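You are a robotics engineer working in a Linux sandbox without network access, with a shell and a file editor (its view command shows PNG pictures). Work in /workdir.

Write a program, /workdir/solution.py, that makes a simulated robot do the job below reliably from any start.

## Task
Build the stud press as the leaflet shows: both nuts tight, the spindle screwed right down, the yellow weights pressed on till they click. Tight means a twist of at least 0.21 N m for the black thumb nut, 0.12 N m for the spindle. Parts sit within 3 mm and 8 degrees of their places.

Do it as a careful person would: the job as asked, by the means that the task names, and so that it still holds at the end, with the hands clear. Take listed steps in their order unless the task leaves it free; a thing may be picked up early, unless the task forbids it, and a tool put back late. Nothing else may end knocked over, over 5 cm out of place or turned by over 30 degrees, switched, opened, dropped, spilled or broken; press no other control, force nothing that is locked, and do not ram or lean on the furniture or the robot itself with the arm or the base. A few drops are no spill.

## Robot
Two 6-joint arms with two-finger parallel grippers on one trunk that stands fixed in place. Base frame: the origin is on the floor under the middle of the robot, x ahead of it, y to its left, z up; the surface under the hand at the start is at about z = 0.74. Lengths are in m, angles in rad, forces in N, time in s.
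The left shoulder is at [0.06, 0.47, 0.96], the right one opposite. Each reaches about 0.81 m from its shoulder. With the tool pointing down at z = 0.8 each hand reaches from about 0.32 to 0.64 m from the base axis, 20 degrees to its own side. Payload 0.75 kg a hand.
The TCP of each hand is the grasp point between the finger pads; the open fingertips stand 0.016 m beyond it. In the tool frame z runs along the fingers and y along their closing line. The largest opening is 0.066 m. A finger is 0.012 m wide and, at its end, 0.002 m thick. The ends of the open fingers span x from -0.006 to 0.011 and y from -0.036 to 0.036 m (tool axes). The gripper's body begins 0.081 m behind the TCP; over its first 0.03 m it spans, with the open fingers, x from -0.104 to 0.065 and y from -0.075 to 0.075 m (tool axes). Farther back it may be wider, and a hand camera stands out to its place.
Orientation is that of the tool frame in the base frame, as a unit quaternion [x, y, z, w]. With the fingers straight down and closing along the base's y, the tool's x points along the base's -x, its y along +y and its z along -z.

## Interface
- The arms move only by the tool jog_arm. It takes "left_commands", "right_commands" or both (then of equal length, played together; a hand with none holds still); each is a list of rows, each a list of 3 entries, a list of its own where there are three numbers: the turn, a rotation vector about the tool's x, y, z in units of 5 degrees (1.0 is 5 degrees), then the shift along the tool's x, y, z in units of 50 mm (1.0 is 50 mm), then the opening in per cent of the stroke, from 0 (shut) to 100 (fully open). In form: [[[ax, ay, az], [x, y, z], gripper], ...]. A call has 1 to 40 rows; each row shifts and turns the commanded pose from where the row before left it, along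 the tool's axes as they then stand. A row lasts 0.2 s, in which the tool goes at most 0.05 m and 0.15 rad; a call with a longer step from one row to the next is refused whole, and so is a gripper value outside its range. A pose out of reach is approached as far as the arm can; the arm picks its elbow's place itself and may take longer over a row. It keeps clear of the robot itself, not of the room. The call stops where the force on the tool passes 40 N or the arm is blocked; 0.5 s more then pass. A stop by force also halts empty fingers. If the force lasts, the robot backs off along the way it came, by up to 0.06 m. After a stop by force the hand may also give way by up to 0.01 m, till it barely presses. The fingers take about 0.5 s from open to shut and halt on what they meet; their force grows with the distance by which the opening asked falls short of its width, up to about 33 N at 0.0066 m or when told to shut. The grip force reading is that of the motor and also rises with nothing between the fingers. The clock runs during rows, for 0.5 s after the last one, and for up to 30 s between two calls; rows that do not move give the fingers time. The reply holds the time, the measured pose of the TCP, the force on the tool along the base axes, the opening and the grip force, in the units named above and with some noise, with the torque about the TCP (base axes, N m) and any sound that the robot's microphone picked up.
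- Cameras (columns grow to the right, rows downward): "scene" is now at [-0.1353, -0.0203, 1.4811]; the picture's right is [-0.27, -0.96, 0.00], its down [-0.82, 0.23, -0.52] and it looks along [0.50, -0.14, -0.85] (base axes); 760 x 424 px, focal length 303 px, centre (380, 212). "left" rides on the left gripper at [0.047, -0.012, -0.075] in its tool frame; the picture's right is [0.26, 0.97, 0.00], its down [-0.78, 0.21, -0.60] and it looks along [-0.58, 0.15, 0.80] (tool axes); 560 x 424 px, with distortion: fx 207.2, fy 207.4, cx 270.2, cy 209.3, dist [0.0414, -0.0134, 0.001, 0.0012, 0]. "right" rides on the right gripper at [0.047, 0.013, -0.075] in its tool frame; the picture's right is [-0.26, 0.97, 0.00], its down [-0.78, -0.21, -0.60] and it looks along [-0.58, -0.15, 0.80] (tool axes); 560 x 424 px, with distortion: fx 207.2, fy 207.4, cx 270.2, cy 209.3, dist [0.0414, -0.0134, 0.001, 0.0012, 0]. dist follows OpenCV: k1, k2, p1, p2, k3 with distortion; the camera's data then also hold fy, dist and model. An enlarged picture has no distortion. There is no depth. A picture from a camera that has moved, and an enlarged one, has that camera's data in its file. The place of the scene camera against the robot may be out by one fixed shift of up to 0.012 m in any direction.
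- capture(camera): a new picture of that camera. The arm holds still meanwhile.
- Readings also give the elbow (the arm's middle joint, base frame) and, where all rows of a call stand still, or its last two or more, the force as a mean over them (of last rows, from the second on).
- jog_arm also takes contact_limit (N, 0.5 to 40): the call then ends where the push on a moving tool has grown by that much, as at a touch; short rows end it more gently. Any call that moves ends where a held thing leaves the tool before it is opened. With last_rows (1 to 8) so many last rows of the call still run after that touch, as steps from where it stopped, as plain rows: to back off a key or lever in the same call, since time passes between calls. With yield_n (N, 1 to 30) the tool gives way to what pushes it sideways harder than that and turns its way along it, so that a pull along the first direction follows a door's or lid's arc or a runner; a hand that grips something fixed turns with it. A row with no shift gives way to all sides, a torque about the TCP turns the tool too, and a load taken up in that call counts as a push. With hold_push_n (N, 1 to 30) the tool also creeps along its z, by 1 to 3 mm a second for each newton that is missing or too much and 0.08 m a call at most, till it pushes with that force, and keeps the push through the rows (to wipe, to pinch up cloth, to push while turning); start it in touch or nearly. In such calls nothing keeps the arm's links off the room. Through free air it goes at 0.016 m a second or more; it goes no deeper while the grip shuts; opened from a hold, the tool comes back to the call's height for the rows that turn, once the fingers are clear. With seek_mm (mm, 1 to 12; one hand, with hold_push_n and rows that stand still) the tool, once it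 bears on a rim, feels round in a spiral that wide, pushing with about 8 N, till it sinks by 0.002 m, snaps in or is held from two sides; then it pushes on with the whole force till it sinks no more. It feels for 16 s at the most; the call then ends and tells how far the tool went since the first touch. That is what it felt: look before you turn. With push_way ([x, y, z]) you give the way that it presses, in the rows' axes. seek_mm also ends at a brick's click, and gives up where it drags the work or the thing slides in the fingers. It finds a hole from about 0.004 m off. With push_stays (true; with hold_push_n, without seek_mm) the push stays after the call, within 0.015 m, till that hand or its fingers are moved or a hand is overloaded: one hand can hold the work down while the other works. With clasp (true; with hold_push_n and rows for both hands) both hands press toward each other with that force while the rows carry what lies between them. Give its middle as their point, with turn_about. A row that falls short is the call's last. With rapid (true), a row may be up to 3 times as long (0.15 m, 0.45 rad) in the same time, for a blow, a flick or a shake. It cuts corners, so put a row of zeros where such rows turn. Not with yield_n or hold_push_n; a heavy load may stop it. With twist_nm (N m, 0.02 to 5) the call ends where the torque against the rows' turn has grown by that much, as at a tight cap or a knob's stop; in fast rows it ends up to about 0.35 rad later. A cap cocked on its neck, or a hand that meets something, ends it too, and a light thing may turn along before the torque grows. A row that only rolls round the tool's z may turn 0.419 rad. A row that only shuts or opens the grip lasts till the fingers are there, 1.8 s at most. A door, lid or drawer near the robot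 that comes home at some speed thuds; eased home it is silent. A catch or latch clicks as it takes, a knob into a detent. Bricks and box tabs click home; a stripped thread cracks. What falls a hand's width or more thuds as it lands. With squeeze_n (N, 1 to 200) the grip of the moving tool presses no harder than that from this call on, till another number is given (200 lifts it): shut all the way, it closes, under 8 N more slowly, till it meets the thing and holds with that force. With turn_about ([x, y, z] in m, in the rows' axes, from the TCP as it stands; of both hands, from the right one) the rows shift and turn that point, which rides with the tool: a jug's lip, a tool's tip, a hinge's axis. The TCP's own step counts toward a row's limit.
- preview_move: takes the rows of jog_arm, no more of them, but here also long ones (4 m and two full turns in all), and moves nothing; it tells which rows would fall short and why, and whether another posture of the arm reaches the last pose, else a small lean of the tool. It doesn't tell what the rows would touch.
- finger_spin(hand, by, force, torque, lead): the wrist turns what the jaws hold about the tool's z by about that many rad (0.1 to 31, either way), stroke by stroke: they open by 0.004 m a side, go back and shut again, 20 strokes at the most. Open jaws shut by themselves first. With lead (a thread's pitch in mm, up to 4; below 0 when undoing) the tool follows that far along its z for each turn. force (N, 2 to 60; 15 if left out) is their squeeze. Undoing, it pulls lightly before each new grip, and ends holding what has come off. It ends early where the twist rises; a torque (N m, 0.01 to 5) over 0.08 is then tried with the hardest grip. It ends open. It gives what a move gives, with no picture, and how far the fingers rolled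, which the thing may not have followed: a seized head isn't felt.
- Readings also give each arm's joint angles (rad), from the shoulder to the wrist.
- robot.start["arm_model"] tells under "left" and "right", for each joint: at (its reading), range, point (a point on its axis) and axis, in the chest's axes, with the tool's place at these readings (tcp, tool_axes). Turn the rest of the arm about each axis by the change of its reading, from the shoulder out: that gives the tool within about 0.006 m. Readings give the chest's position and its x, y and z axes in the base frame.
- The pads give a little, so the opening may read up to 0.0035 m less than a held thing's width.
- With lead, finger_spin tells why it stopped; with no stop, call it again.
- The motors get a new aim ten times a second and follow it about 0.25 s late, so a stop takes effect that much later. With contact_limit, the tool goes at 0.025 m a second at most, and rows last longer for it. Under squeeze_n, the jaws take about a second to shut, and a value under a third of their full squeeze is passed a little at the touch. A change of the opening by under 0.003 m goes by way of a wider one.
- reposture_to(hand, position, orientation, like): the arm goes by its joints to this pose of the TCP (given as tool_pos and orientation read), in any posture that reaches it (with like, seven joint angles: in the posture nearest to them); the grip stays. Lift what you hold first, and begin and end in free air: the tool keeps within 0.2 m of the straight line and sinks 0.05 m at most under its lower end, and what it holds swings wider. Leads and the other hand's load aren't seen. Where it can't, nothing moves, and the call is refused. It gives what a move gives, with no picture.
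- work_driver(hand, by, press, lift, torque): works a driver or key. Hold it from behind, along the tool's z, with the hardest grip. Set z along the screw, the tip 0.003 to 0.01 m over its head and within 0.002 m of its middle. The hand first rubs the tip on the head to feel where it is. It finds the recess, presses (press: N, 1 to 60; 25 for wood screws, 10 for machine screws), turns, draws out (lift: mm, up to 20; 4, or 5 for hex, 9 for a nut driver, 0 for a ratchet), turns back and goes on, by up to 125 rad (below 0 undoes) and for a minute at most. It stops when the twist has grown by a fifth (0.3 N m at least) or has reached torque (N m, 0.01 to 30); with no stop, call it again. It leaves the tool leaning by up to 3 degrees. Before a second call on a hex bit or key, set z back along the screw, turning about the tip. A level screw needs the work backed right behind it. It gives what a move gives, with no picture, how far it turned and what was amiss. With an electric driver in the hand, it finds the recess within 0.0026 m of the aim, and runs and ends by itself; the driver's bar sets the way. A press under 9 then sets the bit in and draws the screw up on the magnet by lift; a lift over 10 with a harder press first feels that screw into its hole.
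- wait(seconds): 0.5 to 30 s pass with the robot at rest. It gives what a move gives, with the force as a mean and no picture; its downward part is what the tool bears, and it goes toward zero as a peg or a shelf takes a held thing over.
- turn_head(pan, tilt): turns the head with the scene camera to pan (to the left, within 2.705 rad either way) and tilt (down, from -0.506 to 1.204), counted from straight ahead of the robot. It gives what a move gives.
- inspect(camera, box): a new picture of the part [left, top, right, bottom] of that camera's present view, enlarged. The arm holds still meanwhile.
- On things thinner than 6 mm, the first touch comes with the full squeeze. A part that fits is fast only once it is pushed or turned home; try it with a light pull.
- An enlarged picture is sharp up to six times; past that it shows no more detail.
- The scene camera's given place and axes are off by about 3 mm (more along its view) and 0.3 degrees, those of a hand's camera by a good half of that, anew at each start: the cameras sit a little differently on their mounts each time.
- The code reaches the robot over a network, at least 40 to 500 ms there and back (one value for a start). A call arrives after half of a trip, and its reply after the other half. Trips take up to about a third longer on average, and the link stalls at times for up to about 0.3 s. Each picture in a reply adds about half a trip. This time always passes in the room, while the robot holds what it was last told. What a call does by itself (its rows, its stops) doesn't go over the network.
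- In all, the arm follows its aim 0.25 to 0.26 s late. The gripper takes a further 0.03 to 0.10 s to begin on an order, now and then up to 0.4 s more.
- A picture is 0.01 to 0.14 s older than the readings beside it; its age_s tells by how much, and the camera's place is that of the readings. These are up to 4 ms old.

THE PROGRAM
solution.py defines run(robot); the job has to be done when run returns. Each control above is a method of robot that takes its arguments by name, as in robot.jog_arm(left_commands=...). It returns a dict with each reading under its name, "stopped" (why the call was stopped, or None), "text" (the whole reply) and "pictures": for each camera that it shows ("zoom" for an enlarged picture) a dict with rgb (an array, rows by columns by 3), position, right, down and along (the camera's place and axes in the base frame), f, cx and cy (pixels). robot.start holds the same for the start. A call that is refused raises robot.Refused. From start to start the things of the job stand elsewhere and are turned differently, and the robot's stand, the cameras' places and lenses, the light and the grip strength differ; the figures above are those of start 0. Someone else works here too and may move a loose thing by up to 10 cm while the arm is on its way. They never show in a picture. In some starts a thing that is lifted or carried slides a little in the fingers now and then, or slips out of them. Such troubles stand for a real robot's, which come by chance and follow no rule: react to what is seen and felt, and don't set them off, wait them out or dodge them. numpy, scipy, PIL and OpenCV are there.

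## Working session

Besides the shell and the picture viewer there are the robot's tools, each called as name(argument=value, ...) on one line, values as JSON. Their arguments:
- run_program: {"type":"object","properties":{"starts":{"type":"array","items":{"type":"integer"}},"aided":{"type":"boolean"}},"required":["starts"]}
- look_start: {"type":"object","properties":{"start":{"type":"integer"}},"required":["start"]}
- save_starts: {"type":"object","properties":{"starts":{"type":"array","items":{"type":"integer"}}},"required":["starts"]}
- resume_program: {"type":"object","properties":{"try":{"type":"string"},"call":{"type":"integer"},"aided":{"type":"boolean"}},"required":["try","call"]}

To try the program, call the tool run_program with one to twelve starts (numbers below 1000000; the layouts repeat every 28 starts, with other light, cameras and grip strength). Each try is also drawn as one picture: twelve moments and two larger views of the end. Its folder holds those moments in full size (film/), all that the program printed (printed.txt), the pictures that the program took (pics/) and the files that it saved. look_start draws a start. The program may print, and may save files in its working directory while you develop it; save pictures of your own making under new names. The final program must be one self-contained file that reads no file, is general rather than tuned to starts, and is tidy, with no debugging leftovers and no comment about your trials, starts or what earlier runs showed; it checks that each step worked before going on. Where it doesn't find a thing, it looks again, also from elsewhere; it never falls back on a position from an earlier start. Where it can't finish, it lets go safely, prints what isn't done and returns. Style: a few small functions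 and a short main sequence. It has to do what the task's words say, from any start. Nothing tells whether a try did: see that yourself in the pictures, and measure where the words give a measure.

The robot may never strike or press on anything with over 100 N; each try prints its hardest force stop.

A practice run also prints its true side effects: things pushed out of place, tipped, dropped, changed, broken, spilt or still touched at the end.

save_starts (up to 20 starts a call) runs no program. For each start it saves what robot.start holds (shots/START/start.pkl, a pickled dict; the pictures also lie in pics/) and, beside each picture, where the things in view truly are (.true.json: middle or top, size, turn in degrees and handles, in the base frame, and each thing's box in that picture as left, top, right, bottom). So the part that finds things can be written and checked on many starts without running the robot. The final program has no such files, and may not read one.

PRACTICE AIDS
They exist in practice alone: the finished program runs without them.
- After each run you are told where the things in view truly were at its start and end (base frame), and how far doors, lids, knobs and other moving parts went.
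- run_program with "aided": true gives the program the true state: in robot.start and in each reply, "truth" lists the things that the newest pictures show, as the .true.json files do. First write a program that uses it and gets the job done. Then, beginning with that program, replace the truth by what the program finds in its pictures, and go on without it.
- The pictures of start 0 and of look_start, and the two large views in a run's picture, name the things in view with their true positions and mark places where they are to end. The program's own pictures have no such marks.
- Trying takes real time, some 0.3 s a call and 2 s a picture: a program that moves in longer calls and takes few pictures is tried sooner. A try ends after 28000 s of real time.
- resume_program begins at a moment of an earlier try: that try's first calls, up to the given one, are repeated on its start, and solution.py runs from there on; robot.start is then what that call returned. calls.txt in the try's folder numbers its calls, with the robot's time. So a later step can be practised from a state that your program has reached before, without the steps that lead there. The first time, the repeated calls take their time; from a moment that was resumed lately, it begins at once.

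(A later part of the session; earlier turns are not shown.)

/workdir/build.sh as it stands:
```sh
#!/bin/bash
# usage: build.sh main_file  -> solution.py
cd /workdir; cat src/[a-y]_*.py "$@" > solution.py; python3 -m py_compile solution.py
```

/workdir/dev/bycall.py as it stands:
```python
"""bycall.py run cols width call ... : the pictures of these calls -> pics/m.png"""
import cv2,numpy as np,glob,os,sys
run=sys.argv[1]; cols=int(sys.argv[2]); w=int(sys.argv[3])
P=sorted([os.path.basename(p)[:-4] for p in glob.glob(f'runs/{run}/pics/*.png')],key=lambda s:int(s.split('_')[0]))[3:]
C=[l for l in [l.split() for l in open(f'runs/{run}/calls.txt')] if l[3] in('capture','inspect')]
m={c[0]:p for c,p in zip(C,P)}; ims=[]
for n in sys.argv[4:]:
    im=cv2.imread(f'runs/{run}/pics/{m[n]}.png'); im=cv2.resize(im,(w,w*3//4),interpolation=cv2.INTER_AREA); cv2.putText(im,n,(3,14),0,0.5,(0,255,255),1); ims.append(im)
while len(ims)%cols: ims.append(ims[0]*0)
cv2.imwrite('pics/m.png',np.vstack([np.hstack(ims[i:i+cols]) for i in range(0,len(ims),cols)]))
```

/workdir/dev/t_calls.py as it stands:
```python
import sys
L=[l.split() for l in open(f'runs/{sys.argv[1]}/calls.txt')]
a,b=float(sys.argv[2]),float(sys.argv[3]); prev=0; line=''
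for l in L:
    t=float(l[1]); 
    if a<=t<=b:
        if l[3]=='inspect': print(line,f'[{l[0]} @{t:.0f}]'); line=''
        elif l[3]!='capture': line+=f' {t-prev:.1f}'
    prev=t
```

```bash
cd /workdir; ./build.sh; cmp solution.py old/solution_042.py && echo restored; ./py dev/t_calls.py 042_start54 1080 1335 | cut -c1-110 | grep -v '^ \[' 
```

```text
restored
 1.6 [706 @1081]
 5.2 7.9 [710 @1095]
 1.3 0.8 0.8 1.1 0.8 0.8 0.8 1.3 0.8 2.2 5.5 1.8 1.2 [725 @1114]
 1.4 0.7 3.6 1.3 0.8 0.8 0.9 0.8 2.2 5.3 1.9 1.1 [739 @1135]
 1.4 3.6 0.7 1.0 0.9 0.8 7.4 1.0 1.1 [750 @1153]
 4.1 0.9 1.2 0.7 1.0 0.8 6.5 1.0 1.2 [761 @1171]
 4.1 0.8 1.2 0.8 1.0 0.8 5.7 1.9 1.1 [772 @1189]
 4.1 0.8 1.2 0.8 0.7 1.0 0.8 4.6 0.9 1.2 [784 @1205]
 4.0 0.8 1.2 0.8 0.9 0.8 3.9 1.2 1.2 [795 @1220]
 3.2 0.8 1.2 0.7 0.8 1.0 0.8 4.5 1.0 1.2 [807 @1236]
 1.4 0.9 1.1 0.9 1.0 0.7 4.2 1.1 1.2 [818 @1249]
 1.2 0.8 1.2 0.7 0.8 1.0 0.7 3.8 1.4 1.2 [830 @1262]
 1.5 0.8 1.2 0.9 0.8 2.0 0.8 1.2 [840 @1271]
 1.2 0.8 1.2 0.8 0.9 0.8 4.3 1.3 1.2 [851 @1284]
 1.2 0.8 1.2 0.7 0.8 1.0 0.7 3.8 1.0 1.1 [863 @1297]
 1.8 0.8 1.2 1.0 0.7 2.0 1.3 1.2 [873 @1307]
 10.8 6.4 [877 @1324]
 0.9 1.6 [881 @1327]
 0.9 0.7 1.0 1.0 [887 @1331]
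```

```bash
cd /workdir; cat src/g_find.py; sed -n 1,74p src/i_grip.py
```

```text
# ---------------------------------------------------------------- finding things

class Thing:
    """A part or an obstacle at the pose T; fitted is the step that put it on the press."""

    def __init__(self, kind, T, shape=None):
        self.kind, self.T, self.shape = kind, T, shape or SHAPES[kind]
        self.fitted, self.doubted = None, False

    @property
    def middle(self):
        return carry(self.T, self.shape.middle)


def behind(points, view, height=0.0):
    """Where the lines of sight through the points meet a level over the bench."""
    rays = points - view.eye
    return view.eye + rays * (BENCH + height - view.eye[2]) / np.minimum(rays[..., 2:], -0.01)


def taken(points, view, things):
    """Whether known things hide the points, or lie behind them and explain the colour there."""
    found = np.zeros(len(points), bool)
    for thing in things:
        inside = thing.shape.hides(thing.T, behind(points, view), view.eye)
        if inside.any() and thing.kind in PAINT:
            inside[inside] = (thing.shape.hides(thing.T, points[inside], view.eye)
                              | view.tinted(view.project(points[inside]), PAINT[thing.kind]))
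        found |= inside
    return found


def coverage(kind, T, view, things):
    """The shares of a part at T that the view shows in its colour, and that it can show at all."""
    points = carry(T, SHAPES[kind].filling)
    pixels = view.project(points)
    free = view.shows(pixels) & ~taken(points, view, things)
    return (view.tinted(pixels, PAINT[kind]) & free).mean(), free.mean()


def apartness(kind, T, view, things):
    """The share of a part's surroundings that shows the bench or other parts."""
    points = SHAPES[kind].around(T, view.eye)
    pixels = view.project(points)
    fine = view.tinted(pixels, ["green", "shade"])
    for thing in things:
        fine |= thing.shape.hides(thing.T, behind(points, view), view.eye) & (thing.kind in SHAPES)
    return (fine.sum() + 1) / (view.shows(pixels).sum() + 2)


def plan_of(view, colours, step=2 * MM, height=0.0):
    """Cells of a level plane over the bench, and whether the view shows one of the colours there."""
    rows, columns = np.meshgrid(np.arange(0.17, 0.86, step), np.arange(-0.8, 0.72, step), indexing="ij")
    cells = np.dstack([rows, columns, np.full(rows.shape, BENCH + height)])
    return cells, view.tinted(view.project(cells), colours).astype(np.uint8)


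def patches(mask, width):
    """The parts of a mask that are at least so many cells wide, largest first."""
    wide = cv2.morphologyEx(mask, cv2.MORPH_OPEN, np.ones((width | 1,) * 2, np.uint8))
    _, labels, stats, _ = cv2.connectedComponentsWithStats(wide)
    return [labels == k + 1 for k in np.argsort(-stats[1:, cv2.CC_STAT_AREA])]


def obstacle(footprint, rise):
    outline = cv2.approxPolyDP(cv2.convexHull(footprint[:, :2].astype(np.float32)), 2 * MM, True)[:, 0]
    outline = np.column_stack([outline, np.full(len(outline), BENCH)])
    return Thing("obstacle", np.eye(4), Shape(Solid(np.vstack([outline, outline + rise]) / MM)))


def find_table(view):
    cells, green = plan_of(view, ["green"])
    top = cells[patches(green, 9)[0]]
    return obstacle(np.vstack([top, top * (0, 1, 1) + EX * top[:, 0].max()]), (0, 0, -0.2))


def inset(table, points):
    """How far inside the bench's outline the points lie."""
    return -table.shape.distances(points.reshape(-1, 3) * (1, 1, 0) + EZ * (BENCH - 0.1)).reshape(points.shape[:-1])


def find_clutter(view, things, table, width):
    """Whatever else stands on the bench and is wider than width. The leaflets lean back as they rise."""
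    cells, green = plan_of(view, ["green"])
    other = (green == 0) & (inset(table, cells) > 0) & view.shows(view.project(cells))
    other[other] = ~np.any([thing.shape.hides(thing.T, cells[other], view.eye) for thing in things], 0)
    other = cv2.medianBlur(other.astype(np.uint8), 5)
    if width > 0.05:
        other = cv2.morphologyEx(other, cv2.MORPH_CLOSE, np.ones((1, 17), np.uint8)) & (green == 0)
    return [obstacle(cells[cv2.dilate(patch.astype(np.uint8), None) > 0], (0.19, 0, 0.25) if patch.sum() > 4000 else (0, 0, 0.035))
            for patch in patches(other, int(width / (2 * MM)))]


def resting(kind, tip=0, roll=0):
    """The pose of a part on z = 0, tipped about its x and rolled about its shank by so many degrees."""
    shape, R = SHAPES[kind], rot(EX * tip * DEG) @ rot(EZ * roll * DEG)
    return pose(-R @ shape.filling.mean(0) * (1, 1, 0) - EZ * (shape.corners @ R[2]).min(), R)


def rests(kind, fallen):
    """The ways in which a part can lie; one that may have fallen can lie in more."""
    ways = {"spindle": [(90, 0), (70, 20), (70, -20)], "punch": [(90, 0)]}.get(kind, [])
    return [resting(kind, *way) for way in [(0, 0), *ways] + FALLEN.get(kind, []) * fallen]


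def seats(kind, things):
    """Places that hold a part off the bench."""
    spots = {("anvil", "block"): [(80, 31)], ("spindle", "block"): [(-60, 6), (25, 6)],
             ("punch", "block"): [(25, 12), (-60, 12)], ("washer", "rest"): [(-28, 13), (28, 13)]}
    found = [thing.T @ pose((x * MM, 0, z * MM)) for thing in things for x, z in spots.get((kind, thing.kind), [])]
    for step in [step for step in STEPS if not any(thing.fitted is step for thing in things)][:1]:
        found += [raised(thing.T @ step.seat, height) for thing in things for height in {0, step.thread, *step.gates}
                  if (kind, thing.kind) == (step.kind, step.base)]
    return found


def yaws(kind, T):
    if kind in ROUND and abs(T[2, 2]) > 0.99:
        return [0.0]
    return np.arange(0, 360 if lean(T) > 0.1 else 180, 10) * DEG


def peaks(values, places, apart, count):
    values, found = np.array(values, float), []
    while len(found) < count and values.max(initial=0) > 0.1:
        found.append(values.argmax())
        values[np.linalg.norm(places - places[found[-1]], axis=1) < apart] = 0
    return found


def guesses(kind, rest, view, things, table):
    """Rough poses at which the view shows a patch of the colour and form of a part that lies so."""
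    shape, found = SHAPES[kind], []
    step = np.clip(np.sort(shape.high - shape.low)[1] / 8, 2.5 * MM, 7 * MM) if kind != "spindle" else 3 * MM
    height = carry(rest, shape.filling.mean(0))[2]
    cells, tinted = plan_of(view, PAINT[kind], step, height)
    tops = behind(cells[tinted > 0], view, carry(rest, shape.corners)[:, 2].max() if lean(rest) > 0.1 else height)
    tinted[tinted > 0] = ~taken(tops, view, things) & (inset(table, behind(tops, view)) > 0)
    plain = tinted & ~plan_of(view, ["green", "shade"] if "shade" in PAINT[kind] else ["green"], step, height)[1]
    solid = cv2.medianBlur(plain, 3) & (np.linalg.norm(cells - view.eye, axis=-1) < view.focal[0] / 600)
    spots = cells[cv2.dilate(solid, np.ones((7, 7), np.uint8)) > 0] * (1, 1, 0) + EZ * BENCH
    hidden = cv2.dilate(solid, np.ones((int(2 * shape.radius / step),) * 2, np.uint8)) > 0
    hidden[hidden] = np.any([thing.shape.hides(thing.T, cells[hidden], view.eye) & (thing.kind in SHAPES) for thing in things], 0)
    inner, outer = blur(np.float32((tinted + plain) / 2 + 0.4 * hidden), 0.8), blur(np.float32(plain), 0.8)

    def shares(image, points):
        return sample(image, (behind(spots[:, None] + points, view, height) - cells[0, 0])[..., 1::-1] / step).mean(1)

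    for yaw in yaws(kind, rest) if len(spots) else []:
        turn = turned(EZ, yaw) @ rest
        scores = shares(inner, carry(turn, shape.filling[::2])) - 0.7 * shares(outer, shape.around(turn, view.eye - spots.mean(0)))
        found += [(scores[k], pose(spots[k]) @ turn) for k in peaks(scores, spots, 6 * step, 16)]
    ends = [shape.middle + axis * (shape.high - shape.low) / 2 for axis in (EZ, -EZ, EX * (kind not in ROUND))]
    marks = np.array([carry(T, ends).ravel() for _, T in found])
    return [found[k][1] for k in peaks([score for score, _ in found], marks, 6 * step, 30 if lean(rest) > 0.1 else 16)]


def perches(kind, T, view, things, fallen):
    """T, and the poses along the same line of sight at which a part rests on a flat thing."""
    found, foot = [T], carry(T, SHAPES[kind].middle[None]) * (1, 1, 0) + EZ * BENCH
    for thing in things:
        if thing.kind in FLAT and (fallen or lean(T) < 0.1):
            top = carry(thing.T, thing.shape.solids[0].corners)[:, 2].max()
            shift = (view.eye - foot[0]) * (top - BENCH) / (view.eye[2] - BENCH)
            if thing.shape.distance(carry(inverse(thing.T), foot + shift)) < 5 * MM:
                found = [pose(shift) @ T] + found * bool(thing.shape.distance(carry(inverse(thing.T), foot + EZ * 5 * MM)) > 2 * MM)
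    return found


def slack(kind, T, size):
    """How a part near T may be placed otherwise, within size mm."""
    lying = abs(T[2, 2]) < 0.94
    if kind == "spindle" or kind == "punch" and lying:
        return spreads(size, size / 2, size, 1.5 * size)
    high = carry(T, SHAPES[kind].corners)[:, 2].min() > BENCH + 0.045
    return spreads(size, size * high, 0, 0 if kind in ROUND and not lying else min(size, 8))


def grounded(kind, T, view):
    """T, brought as far toward the eye as it takes to get the part out of the bench."""
    sunk, ray = BENCH - 1.5 * MM - carry(T, SHAPES[kind].corners)[:, 2].min(), view.eye - T[:3, 3]
    return pose(ray * max(sunk, 0) / max(ray[2], 0.05)) @ T


def levelled(kind, T, view):
    """T; but for a slender part that seems to lie on the bench, midway to where it would lie along the lines of sight."""
    height, length = resting(kind, 90)[2, 3], SHAPES[kind].high[2]
    ends = carry(T, np.outer([0, length], EZ))
    if kind not in SLENDER or abs(ends[:, 2] - BENCH - height).max() > 6 * MM:
        return T
    ends = (ends + behind(ends, view, height)) / 2
    axis = unit(ends[1] - ends[0])
    return pose(ends.mean(0) - axis * length / 2, rot(np.cross(T[:3, 2], axis)) @ T[:3, :3])


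def judged(kind, T, views, things, size, rounds=3):
    """How sure it is that the views show the part near T, and its pose there."""
    near = [thing for thing in things if norm(thing.middle - T[:3, 3]) < thing.shape.radius + 0.25]
    T, quality = fit(SHAPES[kind], T, views, slack(kind, T, size), [(thing.shape, thing.T) for thing in near], rounds)
    share, free = coverage(kind, T, views[0], near)
    return quality * min(1, share / (0.7 * free + 0.1)) * min(1, apartness(kind, T, views[0], near) / 0.7), grounded(kind, T, views[0])


def best(findings, count):
    return sorted(findings, key=lambda finding: -finding[0])[:count]


def lookalikes(kind, T):
    """T, and the poses that look much the same: shifted a little, or turned end for end."""
    ways = {"bed": [(0, 12, 180), (0, 0, 180)], "block": [(x, 0, yaw) for x in (0, 25, -25) for yaw in (0, 180)][1:]}
    return [T] + [T @ upright(x * MM, y * MM, 0, yaw * DEG) for x, y, yaw in ways.get(kind, [])]


def possible(kind, T, things, table):
    """Whether a part at T is on this kit's side of the bench and not inside a large thing."""
    middle, skin = carry(T, SHAPES[kind].middle[None]), carry(T, SHAPES[kind].skin)
    return (inset(table, middle)[0] > -0.02 and middle[0, 1] > -0.6
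            and all(thing.shape.distance(carry(inverse(thing.T), skin)) > -(3 if thing.kind in PINCHES else 8) * MM
                    for thing in things if thing.kind in FLAT))


def find(kind, views, things, table, fallen=False, strangers=()):
    """The surest pose of a part of this kind that the first view shows, with how sure it is; less so among strangers."""
    first = 16 if SHAPES[kind].radius > 0.075 else 8

    def rated(T, size, rounds=3):
        sure, T = judged(kind, T, views, things, size, rounds)
        return sure * (0.7 if any(other.shape.distance(carry(T, SHAPES[kind].middle[None])) < 0 for other in strangers) else 1), T

    def sifted(poses, allowed=lambda T: True):
        found = [rated(T, first, 1) for T in poses]
        for count, size in ((8, first), (3, 4)):
            found = best([finding for finding in found if allowed(finding[1])], count)
            found = [rated(U, size) for _, T in found for U in lookalikes(kind, T)]
        return best(found + [(0, None)], 1)[0]

    def lying(rest, allowed):
        poses = [U for T in guesses(kind, rest, views[0], things, table) for U in perches(kind, T, views[0], things, fallen)]
        return sifted(poses, lambda T: possible(kind, T, things, table) and allowed(T))

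    def propped(T):
        return any(clearance(SHAPES[kind], T, thing.shape, thing.T) < 8 * MM for thing in things if thing.kind in SHAPES)

    found = [sifted([seat @ turned(EZ, yaw) for seat in seats(kind, things) for yaw in yaws(kind, seat)])]
    if found[0][0] < 0.38:
        found += [lying(rest, lambda T: True) for rest in rests(kind, fallen)]
    if best(found, 1)[0][0] < 0.42:
        found += [lying(resting(kind, *way), propped) for way in PROPPED.get(kind, [])]
    return best(found, 1)[0]


# ---------------------------------------------------------------- picking up and setting down

PINCH = pose(np.array([3.5, 0, TIP - 3]) * MM)
PINCHES = {  # where the fingers may pinch each part: its width and the height (mm), and what else Hold takes
    "anvil": [(24, 15.5)], "spring": [(26, 33)], "bush": [(20, 10), (26.7, 2.2)], "ram plate": [(37.7, 5.5)], "punch": [(22, 36)],
    "cross bar": [(31.8, 5.5)], "washer": [(22, -0.5), (22, 4)], "nut": [(27.6, 6)], "weight": [(29.8, 7)],
    "fence": [*[(18, 6.5, x, (0, 0, 0), skew) for x in (0, 28, -28) for skew in (0, 20, -20, 40, -40)],
              *[(15.7, 7.8, 0, (a * 90, 0, 0)) for a in SIDES]],
    "spindle": [(21.5, 63), *[(12, height, 0, (0, 0, 90)) for height in (38, 31, 24)],
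                *[(7.5, 67.2, a * 26, (b * 90, 0, 0)) for a in SIDES for b in SIDES]]}
HOVER = 0.05
BACK = pose(-EZ * HOVER)
DETOUR, LAST_RESORT = 40, 24
GRAZING = np.sin(33 * DEG)
SPOTS = np.mgrid[0.24:0.62:0.02, -0.46:0.55:0.02, BENCH:1].reshape(3, -1).T


class Hold:
    """A way to hold a part; grip is the tool's pose in the part's axes.

    The hand is leant by angle and turned by turn (degrees). With a skew it comes in askew, with a cant one finger
    lower than the other, and the part swings into line as the fingers close. A snug hold, for tight places, opens
    the fingers but little. In a shallow hold the fingertips touch the bench.
    """

    def __init__(self, kind, angle, snug, cant, width, height, x=0, turn=(0, 0, 0), skew=0):
        self.angle, self.snug, self.cant, self.shallow, self.failures = angle, snug, abs(cant), kind == "washer" and height > 0, 0
        self.awkward = (abs(skew) + abs(x) + abs(cant) / DEG) / 10 + 2 * snug + self.shallow * (1 + abs(angle) / (8 * DEG))
        self.width, self.opening = width * MM, (width + (8 if snug else 13) + abs(skew) * 0.9) * MM
        depth = pose(EX * PINCH[0, 3] * (kind in THREADED and not angle) + EZ * 2.5 * MM * np.sin(angle) ** 2)
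        rise = 4.3 * MM * np.sin(2 * abs(angle)) + 0.3 * self.opening * np.sin(self.cant)
        spot = pose((x * MM, 0, height * MM), rot(np.array(turn) * DEG)) @ pose(EZ * rise)
        self.grip, self.entry = (spot @ pointing_down((0, 0, 0), yaw, (tilt, 0)) @ turned(EY, angle) @ inverse(PINCH) @ depth
                                 for yaw, tilt in ((0, 0), (skew * DEG, cant)))

    def fits(self, shape):
        """Whether the hand keeps clear of the part itself."""
        return all(clearance(hand_shape(round(gap / MM)), T, shape, np.eye(4)) > least * MM
                   for gap, T, least in ((self.opening, self.entry, 0.5 if self.snug else 2.5), (self.width, self.grip, -1.5)))


@lru_cache(maxsize=None)
def holds(kind):
    """The holds for a part, the straightest first."""
    found = [Hold(kind, angle, snug, cant * DEG, *pinch) for snug, cant in [(False, 0), *[(True, cant) for cant in (0, 12, -12, 24, -24)]]
             for angle in sorted(np.arange(-19, 20) * 7.5 * DEG, key=abs) for pinch in PINCHES[kind] if not (snug and any(pinch[4:]))]
    return [hold for hold in found if hold.fits(SHAPES[kind])]


def turns(kind, T, free=False, step=15):
    """T, and T turned about the part's axis in the ways that make no difference."""
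    return [T @ turned(EZ, angle) for angle in np.arange(0, 360, step if free or kind in ROUND else 180) * DEG]


def approach(cell, arm, thing, hold, limit=np.inf, ignore=()):
    """The cost of taking the thing so, and the tool's pose for it."""
    def cost_of(T, limit):
        penalty = least + (slant(T) / (25 * DEG)) ** 2 + (T[2, 1] / 0.4) ** 2
        return penalty + strain(cell, arm, T, hold.opening, -HOVER * T[:3, 2], [thing, *ignore], limit - penalty, (1 + 4 * hold.snug) * MM)

    least = hold.awkward + 3 * hold.failures + LAST_RESORT * hold.snug
    step = 5 if hold.snug and reach_of(arm, thing.middle) > 0.66 else 15
    poses = [T @ hold.entry for T in turns(thing.kind, thing.T, step=step)] if least < limit else []
    return easiest([T for T in poses if abs(T[2, 1]) < 0.5 and T[2, 2] < -0.5], cost_of, limit)


def taking(cell, options, limit=np.inf, ignore=()):
    """Of the options (arm, part, hold, further cost), the least cost in all, and its arm, part and hold."""
    cost, found = easiest(options, lambda option, most: option[3] + approach(cell, *option[:3], most - option[3], ignore)[0], limit)
    return cost, found and found[:3]
```

```bash
cd /workdir; sed -n 116,329p src/i_grip.py; sed -n 1,140p src/h_cell.py
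```

```text
def pick(cell, arm, thing, hold):
    """Comes over a thing, looks again on the way down, grips it and lifts it."""
    arm.opening = hold.opening
    for _ in range(3):
        T, planned = approach(cell, arm, thing, hold)[1], thing.T
        if T is None:
            raise Trouble(f"the {thing.kind} can't be taken as planned")
        grip = inverse(thing.T) @ T
        travel(cell, arm, T @ BACK)
        expect(cell, arm, thing, slack(thing.kind, thing.T, 5))
        if norm(difference(thing.T @ grip, T)[:3]) < 5 * MM and norm(difference(thing.T, planned)[3:]) < 8 * DEG:
            break
    arm.settle(thing.T @ grip @ BACK, 3, 8, 3, 2)
    arm.move(thing.T @ grip, stride=0.015, still=1)
    expect(cell, arm, thing, slack(thing.kind, thing.T, 1.5))
    arm.settle(thing.T @ grip, 0.8, 1.5, 1.3, 3 if hold.shallow else 6)
    if hold.shallow:
        arm.push(2)
    arm.grip(0)
    arm.stand(2)
    if not -4.5 * MM < arm.gap - hold.width < (2 + 10 * hold.cant) * MM:
        thing.doubted = True
        hold.failures += 1
        raise Trouble(f"the fingers missed the {thing.kind}")
    thing.T = thing.T @ grip @ inverse(hold.grip)
    measure(cell, arm, thing, spreads(1.5 + hold.awkward, 0.4, 1.5, 3 * (thing.kind not in ROUND)))
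    cell.things.remove(thing)
    arm.load, arm.hold = thing, hold
    arm.load_pose = arm.gripped_pose = inverse(arm.tool) @ thing.T
    arm.withdraw(raised(arm.tool, 0.045), 0.012)


def between_pads(T):
    """A part's pose in the tool's axes, with its axis brought midway between the pads unless it points at them."""
    axis = T[:3, 2]
    return T if abs(axis[1]) > 0.5 else pose(T[:3, 3] * (1, 0, 1), rot(np.cross(axis, unit(axis * (1, 0, 1)))) @ T[:3, :3])


def check_load(cell, arm):
    """Looks at the held part and corrects its pose in the fingers; gives the picture.

    A picture tells little of how far off a slender part is: it is sought where it was gripped, and below.
    """
    thing, view, slender = arm.load, arm.look(cell.bench), arm.load.kind in SLENDER
    T = arm.tool @ (between_pads(arm.gripped_pose) if slender else arm.load_pose)
    views = [view, arm.zoom(view, carry(T, thing.shape.middle), thing.shape.radius)]
    axes, lever = arm.tool[:3, :3].T, T[:3, 3] - carry(arm.tool, PINCH[:3, 3])
    spread = np.column_stack([np.r_[axis * size * MM, 0, 0, 0] for axis, size in zip(axes, (2, 0.3, 2))]
                             + [np.r_[np.cross(axis, lever), axis] * size * DEG for axis, size in zip(axes, (0.7, 4, 0.7))])
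    if slender:
        spread = np.column_stack([spread * (0.3, 1, 0.3, 1, 0.3, 1), np.r_[(EZ - axes[1] * axes[1, 2]) * 3.5 * MM, 0, 0, 0]])
    arm.load_pose = inverse(arm.tool) @ (fit if slender else refit)(thing.shape, T, views, spread)[0]
    return view


def tool_for(arm, T):
    """The tool's pose that puts its load at T."""
    return T @ inverse(arm.load_pose)


def carried(arm):
    return arm.tool @ arm.load_pose


def draw_back(arm, opening):
    arm.grip(opening)
    arm.stand(1)
    arm.withdraw(arm.tool @ BACK, 0.012)


def release(cell, arm):
    thing = arm.load
    thing.T, arm.load = carried(arm), None
    cell.things.append(thing)
    draw_back(arm, arm.gap + 9 * MM)
    return thing


def leave(cell, arm, grip, width, place, rise, ignore, limit):
    """The cost of bringing a part down to a place from rise above it, and of drawing back from it."""
    T, gap = place @ grip, width + 8 * MM
    cost = strain(cell, arm, T, gap, EZ * rise, ignore, limit)
    return cost if T[2, 2] < -0.99 or cost >= limit else max(cost, strain(cell, arm, T, gap, -HOVER * T[:3, 2], ignore, limit))


def reach_of(arm, points):
    return np.linalg.norm((points - arm.points[1])[..., :2], axis=-1)


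def ways_to_lie(kind, grip):
    """The poses on z = 0 in which a part may be left: upright, or tipped over with the fingers closing level."""
    roll = {"spindle": 0, "fence": 90}.get(kind, -np.arctan2(grip[1, 1], grip[0, 1]) / DEG)
    return [resting(kind)] * (kind != "spindle") + [resting(kind, 107 if kind == "bush" else 90, roll + half) for half in (0, 180)]


def gap_to(thing, spots):
    return thing.shape.distances(carry(inverse(thing.T), spots + EZ * 4 * MM))


def room_at(cell, things):
    """How far each of the bench's spots is from these things and from the bench's margin."""
    return np.min([inset(cell.table, SPOTS) - 0.01, *[gap_to(thing, SPOTS) for thing in things]], 0)


def free_spot(cell, arm, thing, grip, width, takers, keep_out, limit=np.inf):
    """The cost of the best place at which to leave a part that is held so, and that place.

    If it may be, the place is clear of the things keep_out, and one of the takers (arm, hold, cost) can take the part there.
    """
    others = cell.besides(thing)
    spots = SPOTS[room_at(cell, others) > 0.03]
    costs = (np.linalg.norm(spots - thing.middle, axis=1) / 0.4 + sum(gap_to(other, spots) < 0.03 for other in keep_out)
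             + sum(((reach_of(user, spots) - 0.4) / 0.15) ** 2 for user in {arm, *[taker[0] for taker in takers[:1]]}))
    righters = [(arm, hold, DETOUR / 2) for hold in holds(thing.kind) if takers and thing.kind not in SLENDER
                and 35 * DEG < abs(hold.angle) < 50 * DEG and abs(hold.grip[2, 1]) < 0.1 and not hold.awkward]

    def cost_of(option, limit):
        cost, place = option
        cost += (lean(place) > 1) * (3 if thing.kind in SLENDER else 25) + (slant(place @ grip) / (35 * DEG)) ** 2
        if cost >= limit or arm.stretch(place @ grip) > 0.985 or inset(cell.table, carry(place, thing.shape.corners)).min() < 0.012:
            return np.inf
        room = min(clearance(thing.shape, place, other.shape, other.T) for other in others)
        if room < 0.01:
            return np.inf
        cost += (FAR - room) / 0.005 + 8 * sum(clearance(thing.shape, place, other.shape, other.T) < 0.02 for other in keep_out)
        cost += leave(cell, arm, grip, width, place, HOVER, [thing], limit - cost)
        options = [(taker, Thing(thing.kind, place), hold, further)
                   for taker, hold, further in [*takers, *righters * int(lean(place) > 1)] if cost < limit]
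        return cost + (min(DETOUR, taking(cell, options, min(DETOUR, limit - cost), [thing])[0]) if options else 0)

    cost, found = easiest([(costs[k], upright(*spots[k], yaw) @ rest) for k in peaks(100 - costs, spots, 0.025, 100)
                           for rest in ways_to_lie(thing.kind, grip) for yaw in np.arange(0, 360, 30) * DEG], cost_of, limit)
    return cost, found and found[1]


def set_down(cell, arm, takers=(), keep_out=()):
    """Leaves the load on a free spot of the bench."""
    check_load(cell, arm)
    thing = arm.load
    thing.T = carried(arm)
    place = free_spot(cell, arm, thing, inverse(arm.load_pose), arm.hold.width, takers, keep_out)[1]
    if place is None:
        raise Trouble(f"there is no free spot for the {thing.kind}")
    travel(cell, arm, tool_for(arm, raised(place, 0.03)))
    check_load(cell, arm)
    arm.move(tool_for(arm, raised(place, 0.005)), stride=0.01, still=1)
    arm.settle(tool_for(arm, raised(place, 0.003)), 3, 1.5, 1, 3)
    arm.move(raised(arm.tool, place[2, 3] - carried(arm)[2, 3] - 1 * MM), still=1, free=False)
    release(cell, arm)
    thing.T = pose(np.r_[thing.T[:2, 3], place[2, 3]], place[:3, :3])
    expect(cell, arm, thing, slack(thing.kind, thing.T, 4))


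def lying_on(cell, things):
    """The loose parts that rest on any of these things."""
    return [other for other in cell.loose if any(
        thing.kind in FLAT and other.middle[2] > thing.middle[2] + 8 * MM
        and clearance(other.shape, other.T, thing.shape, thing.T) < 2 * MM for thing in things)]


def handiest(cell, things, ignore=()):
    """The least cost of taking one of these parts, and the arm, the part and the hold for it."""
    def left_lying(thing, hold):
        return 8 * (thing.kind != "spindle" and 62 * DEG < abs(hold.angle) > lean(thing.T) - 30 * DEG)

    return taking(cell, [(arm, thing, hold, left_lying(thing, hold))
                         for thing in things for hold in holds(thing.kind) for arm in cell.arms], ignore=ignore)


def with_foresight(cell, first, takers, keep_out):
    """The arm, part and hold first; or, if they lead to no good place for the part, others that do."""
    thing = first[1]

    def cost_of(option, limit):
        arm, _, hold = option
        cost = approach(cell, *option, limit)[0]
        return cost + (cost < limit and free_spot(cell, arm, thing, hold.grip, hold.width, takers, keep_out, limit - cost)[0])

    cost = cost_of(first, np.inf)
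    if cost < approach(cell, *first)[0] + 20:
        return first
    others = [taking(cell, [(arm, thing, hold, 0) for hold in holds(thing.kind) if abs(hold.angle - angle * DEG) < 8 * DEG])[1]
              for angle in (45, -45, 25, -25, 0, 135, -135) for arm in cell.arms]
    return easiest(filter(None, others), cost_of, cost - 3)[1] or first


def in_the_way(cell, things):
    """The loose parts that keep a hand from taking one of these, and the room that the hand needs."""
    found = handiest(cell, things, cell.loose)[1]
    if not found:
        raise Trouble(f"neither hand can take the {things[0].kind}")
    T, hand = approach(cell, *found, ignore=cell.loose)[1], hand_shape(round(found[2].opening / MM))
    room = [Thing("obstacle", U, hand) for U in (T, T @ BACK)]
    return [other for other in cell.loose if other is not found[1]
            and min(clearance(hand, part.T, other.shape, other.T) for part in room) < 8 * MM], room


def shift(cell, things, takers=(), keep_out=()):
    """Moves the handiest of these parts to a better spot on the bench, or first a part that is in its way."""
    if lying_on(cell, things):
        things, takers = lying_on(cell, things), ()
    cost, found = handiest(cell, things)
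    if cost > CRAMPED:
        blocking, room = in_the_way(cell, things)
        other = handiest(cell, blocking)[1]
        if other:
            found, takers, keep_out = other, (), [*keep_out, *room]
    if not found:
        raise Trouble(f"neither hand can take the {things[0].kind}")
    arm, thing, hold = with_foresight(cell, found, takers, keep_out)
    pick(cell, arm, thing, hold)
    set_down(cell, arm, takers, keep_out)


# ---------------------------------------------------------------- the robot at its bench

SEARCH_ORDER = ["bed", "block", 70 * MM, "cross bar", "ram plate", "rest", "spring", "weight", "fence", 36 * MM,
                "anvil", "nut", "bush", "washer", "spindle", "punch", 14 * MM]
SURE, FAIR, LIKELY = 0.36, 0.29, 0.22


class Cell:
    """The arms, the bench, and all that is known to stand on it."""

    def __init__(self, robot):
        self.robot, self.arms = robot, [Arm(robot, "left"), Arm(robot, "right")]
        self.things, self.phantoms, self.strangers, self.fixtures = [], [], [], [Thing("obstacle", np.eye(4), PLINTH)]
        self.wide = self.scene = self.bench = self.table = None
        self.begun = False

    def all(self, kind):
        return [thing for thing in self.things if thing.kind == kind]

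    def the(self, kind):
        if not self.all(kind):
            raise Trouble(f"no {kind} is to be seen")
        return self.all(kind)[0]

    def lacks(self, kind):
        return kind in SHAPES and len(self.all(kind)) < 1 + (kind in TWICE)

    def besides(self, *things):
        return [thing for thing in self.things if thing not in things]

    def other(self, arm):
        return self.arms[arm is self.arms[0]]

    @property
    def bed(self):
        return self.the("bed")

    @property
    def built(self):
        return [thing for thing in self.things if thing.fitted]

    @property
    def loose(self):
        return [thing for thing in self.things if thing.kind in PINCHES and not thing.fitted]

    def find(self, kind, views, known):
        return find(kind, views, known, self.table, self.begun, self.strangers)

    def relocate(self, thing, T):
        """Corrects a thing's pose; the bed takes all that is on it along."""
        change = T @ inverse(thing.T)
        for moved in [thing] + self.built * (thing.kind == "bed"):
            moved.T = change @ moved.T


def parking(arm):
    return arm.fix @ pointing_down((0.24, arm.side * 0.47, 1.10))


def learn_bench(cell):
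    """Maps the bench and calibrates cameras and arms against each other."""
    for arm in cell.arms:
        arm.move(parking(arm), stride=0.045)
    cell.robot.turn_head(pan=0, tilt=0.9)
    cell.wide = View(cell.robot.capture(camera="scene")["pictures"]["scene"])
    bench, shots = BenchMap(scene_picture(cell.robot, cell.wide)), []
    for arm in cell.arms:
        tones = []
        for T in calibration_poses(arm):
            arm.move(T, stride=0.045, still=2)
            view = arm.snap()
            found = bench.locate(view, [45, 12, 5])
            if found:
                shots.append((arm, arm.q, *found))
                tones.append(view.bench_tone)
        arm.move(parking(arm), stride=0.045)
        if len(tones) < 3:
            raise Trouble(f"the {arm.name} hand's camera doesn't make out the bench")
        arm.bench_tone = np.median(tones, 0)
    calibrate(cell.arms, cell.wide, shots)
    cell.table = find_table(cell.wide)
    cell.fixtures.append(cell.table)


def follow_bed(cell):
    """Finds the half-built press again, should it have been moved."""
    others = cell.besides(cell.bed, *cell.built)
    views, hiding = [cell.scene], [(thing.shape, thing.T) for thing in others]
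    T, quality = refit(Group([cell.bed, *cell.built]), cell.bed.T, views, spreads(5, 0, 0, 3), hiding)
    sure, U = find("bed", views, others, cell.table)
    if sure > LIKELY:
        U = min(lookalikes("bed", U), key=lambda V: norm(difference(V, T)))
        T, quality = max((T, quality), fit(Group([cell.bed, *cell.built]), U, views, spreads(8, 0, 0, 4), hiding), key=lambda found: found[1])
    if quality > LIKELY and norm(difference(T, cell.bed.T)[:3]) > 2 * MM:
        cell.relocate(cell.bed, T)


def recheck(cell, thing):
    """Forgets a thing that isn't where it was. One that only the scene camera still sees there was something else."""
    others = cell.besides(thing)
    sure, T = judged(thing.kind, thing.T, [cell.scene], others, 5)
    share, free = coverage(thing.kind, thing.T, cell.scene, others)
    moved = share < 0.4 * free - 0.1 or sure > SURE and norm(carry(T, thing.shape.middle) - thing.middle) > 4 * MM
    if moved or thing.doubted:
        cell.things.remove(thing)
        cell.phantoms += [thing] * (not moved and thing.kind != "bed")


def viewpoints(cell, hints):
    """Arms and their poses for a look at the hinted places, and then at the whole bench."""
    nearest = [min(cell.arms, key=lambda arm: reach_of(arm, hint)) for hint in hints]
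    spots = [(arm, np.maximum(hint, -0.46) + EZ * 0.13, np.arctan2(*(hint - arm.points[1])[1::-1])) for arm, hint in zip(nearest, hints)]
    spots += [(arm, (x, arm.side * y, BENCH + 0.17), -arm.side * yaw)
              for x, yaw in ((0.53, 2.75), (0.5, 0), (0.36, 0)) for arm in cell.arms for y in (0.44, 0.17)]
    for arm, position, yaw in spots:
        poses = [arm.drawn_in(raised(pointing_down(position, yaw), height)) for height in (0, 0.04, 0.08)]
        yield from [(arm, T) for T in poses if strain(cell, arm, T, STROKE, EZ * MM) < 5][:1]


def look_round(cell, kind, known, hints):
    """Seeks with the hands' cameras a part that the scene camera doesn't show well."""
    sightings = [(FAIR, None)]
    for arm, T in viewpoints(cell, hints):
        arm.opening = STROKE
        travel(cell, arm, T)
        view = arm.look(cell.bench)
        sure, T = cell.find(kind, [view], known)
        if sure > LIKELY:
            close = arm.zoom(view, carry(T, SHAPES[kind].middle), SHAPES[kind].radius + 0.02)
            sure, T = cell.find(kind, [view, close, cell.scene], known)
        if sure > SURE:
            return T
        sightings.append((sure, T))
    return best(sightings, 1)[0][1]


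def seek(cell, kind):
    """The pose of one more thing of this kind, or None. Once work has begun, a hand's camera has to see how it lies."""
```

```bash
cd /workdir; ./py dev/bycall.py 042_start54 4 340 706 710 873 877 881 887 905 908 912 922 926 939; sed -n 140,200p src/h_cell.py; sed -n 120,190p src/k_fit.py
```

```text
    """The pose of one more thing of this kind, or None. Once work has begun, a hand's camera has to see how it lies."""
    phantoms = [thing for thing in cell.phantoms if thing.kind == kind]
    known = [thing for thing in cell.things if thing.kind in SHAPES or thing.shape.radius > 0.1]
    sure, T = cell.find(kind, [cell.scene], (known if cell.begun else cell.things) + phantoms)
    likely = ([T] if sure > LIKELY else []) + [thing.T for thing in phantoms]
    hints = [carry(T, SHAPES[kind].middle) for T in likely[::1 if sure > 0.45 else -1]]
    if kind in PINCHES and (cell.begun or sure <= SURE):
        found = look_round(cell, kind, known, hints)
        if found is not None:
            return found
        cell.phantoms = [thing for thing in cell.phantoms if thing not in phantoms]
    return likely[0] if likely else None


def survey(cell):
    """Checks what is known against a new scene picture, and seeks the parts that are missing."""
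    for arm in cell.arms:
        park(cell, arm)
    cell.scene = scene_picture(cell.robot, cell.wide)
    cell.bench = BenchMap(cell.scene)
    cell.things = cell.besides(*cell.all("obstacle"))
    if cell.built:
        follow_bed(cell)
    for thing in cell.besides(*cell.built, *cell.all("bed") * bool(cell.built)):
        recheck(cell, thing)
    for kind in SEARCH_ORDER:
        if kind not in SHAPES:
            cell.things += find_clutter(cell.scene, cell.things, cell.table, kind)
        while cell.lacks(kind):
            T = seek(cell, kind)
            if T is None:
                break
            thing = Thing(kind, T)
            cell.things = [other for other in cell.things if other.kind in SHAPES or other.shape.radius > 0.1
                           or other.shape.distance(thing.middle[None]) > 0] + [thing]
    if not cell.begun:
        cell.begun, cell.strangers = True, [thing for thing in cell.all("obstacle") if thing.middle[1] < -0.3]


# ---------------------------------------------------------------- moving among things

CRAMPED = 30
MARGINS = np.array([0.1, 0.012, 0, 0.1, 0.05, 0.08])


def gaps(cell, arm, q, gap, ignore=(), loaded=False):
    """For each thing, how near the arm comes to it."""
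    bodies = arm.bodies(q, gap)[:2 + loaded]
    return np.array([min(clearance(shape, T, thing.shape, thing.T) for shape, T in bodies)
                     for thing in cell.besides(*ignore) + cell.fixtures])


def route(arm, end, height):
    """Joint readings for going up to a height, across, and down to the readings end."""
    legs, q = [], arm.q
    for foot in (arm.q, end):
        T = arm.tool_at(foot)
        T = arm.drawn_in(raised(T, height - T[2, 3])) if height > T[2, 3] + 1e-4 else T
        top = arm.joints_passing(T, foot)
        legs.append(arm.line(arm.tool_at(top), q, 0.035, top))
        q = top
        arm.move(tool_for(arm, raised(place, gate + 5 * MM)), free=False)
        check_load(cell, arm) if step.kind in WIDE else sight(cell, arm, step)
    return False


def come_over(cell, arm, step):
    """Brings the load over its place; gives its turn there and the height at which it is to be let go.

    A wide load hides the posts, and is first held to one side of them.
    """
    for _ in range(3):
        held = arm.load_pose
        found = leaving(cell, arm, arm.load, inverse(held), arm.hold.width, step)[1]
        if not found:
            raise Trouble(f"the {step.kind} sits badly in the fingers")
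        over = tool_for(arm, raised(step.place(cell) @ found[0], step.gates[0] + ABOVE))
        asides = [arm.drawn_in(raised(over @ pose(EY * side * 0.035), 0.01)) for side in (arm.side, -arm.side)]
        travel(cell, arm, max(asides, key=lambda T: abs(difference(T, over)[:3] @ over[:3, 1]).round(2)) if step.kind in WIDE else over)
        sight(cell, arm, step)
        if (abs(difference(arm.load_pose, held)) < spreads(5, 5, 5, 5).diagonal()).all():
            break
    if step.kind in WIDE:
        arm.move(tool_for(arm, raised(step.place(cell) @ found[0], step.gates[0] + ABOVE)), stride=0.015, still=1)
    return found[0], step.thread + found[1]


def push_home(arm, step, place, height):
    """Lowers the load to a height over its place, pushing as need be; a weight must be heard to snap on."""
    arm.move(tool_for(arm, raised(place, height - 3 * MM * (height <= step.thread))), stride=0.008, still=2, free=False)
    for force, margin in ((3, 2.2), (6, 3), (10, 4), (None, 5)):
        if arm.snapped if step.kind == "weight" else height_over(arm, place) < height + margin * MM:
            return
        if not force:
            raise Trouble(f"the {step.kind} doesn't go home")
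        arm.push(force)


def install(cell, step):
    """Fetches the step's part, lowers it onto its seat or thread, lets go and measures where it is."""
    arm = fetch(cell, step)
    arm.snapped = False
    for offsets in OFFSETS:
        turn, height = come_over(cell, arm, step)
        if all(pass_gate(cell, arm, step, turn, gate, offsets) for gate in step.gates):
            break
    else:
        arm.hold.failures += 1
        raise Trouble(f"the {step.kind} doesn't go on")
    push_home(arm, step, step.place(cell) @ turn, height)
    thing = release(cell, arm)
    thing.T = raised(step.place(cell) @ turn, step.thread)
    if not measure(cell, arm, thing, spreads(0.8, 3, 1.5, 2 * (thing.kind not in ROUND))) and step.kind != "weight":
        thing.doubted = True
        raise Trouble(f"the {step.kind} isn't to be seen in its place")
    return thing


def seated(cell, step, thing):
    x, y, z = difference(thing.T, step.place(cell))[:3]
    return np.hypot(x, y) < 3 * MM and -7 * MM < z < step.thread + 5.5 * MM and lean(thing.T) < 7.5 * DEG


def put_on(cell, step):
    """Gets the step's part onto its seat or thread, unless it sits there already."""
    there = [thing for thing in cell.loose if thing.kind == step.kind != "weight" and seated(cell, step, thing)]
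    thing = there[0] if there else install(cell, step)
    if not seated(cell, step, thing):
        thing.doubted = True
        raise Trouble(f"the {step.kind} doesn't sit right")
    place = step.place(cell)
    thing.T, thing.fitted = upright(*thing.T[:2, 3], np.clip(thing.T[2, 3], place[2, 3], place[2, 3] + step.thread), heading(thing.T)), step
```

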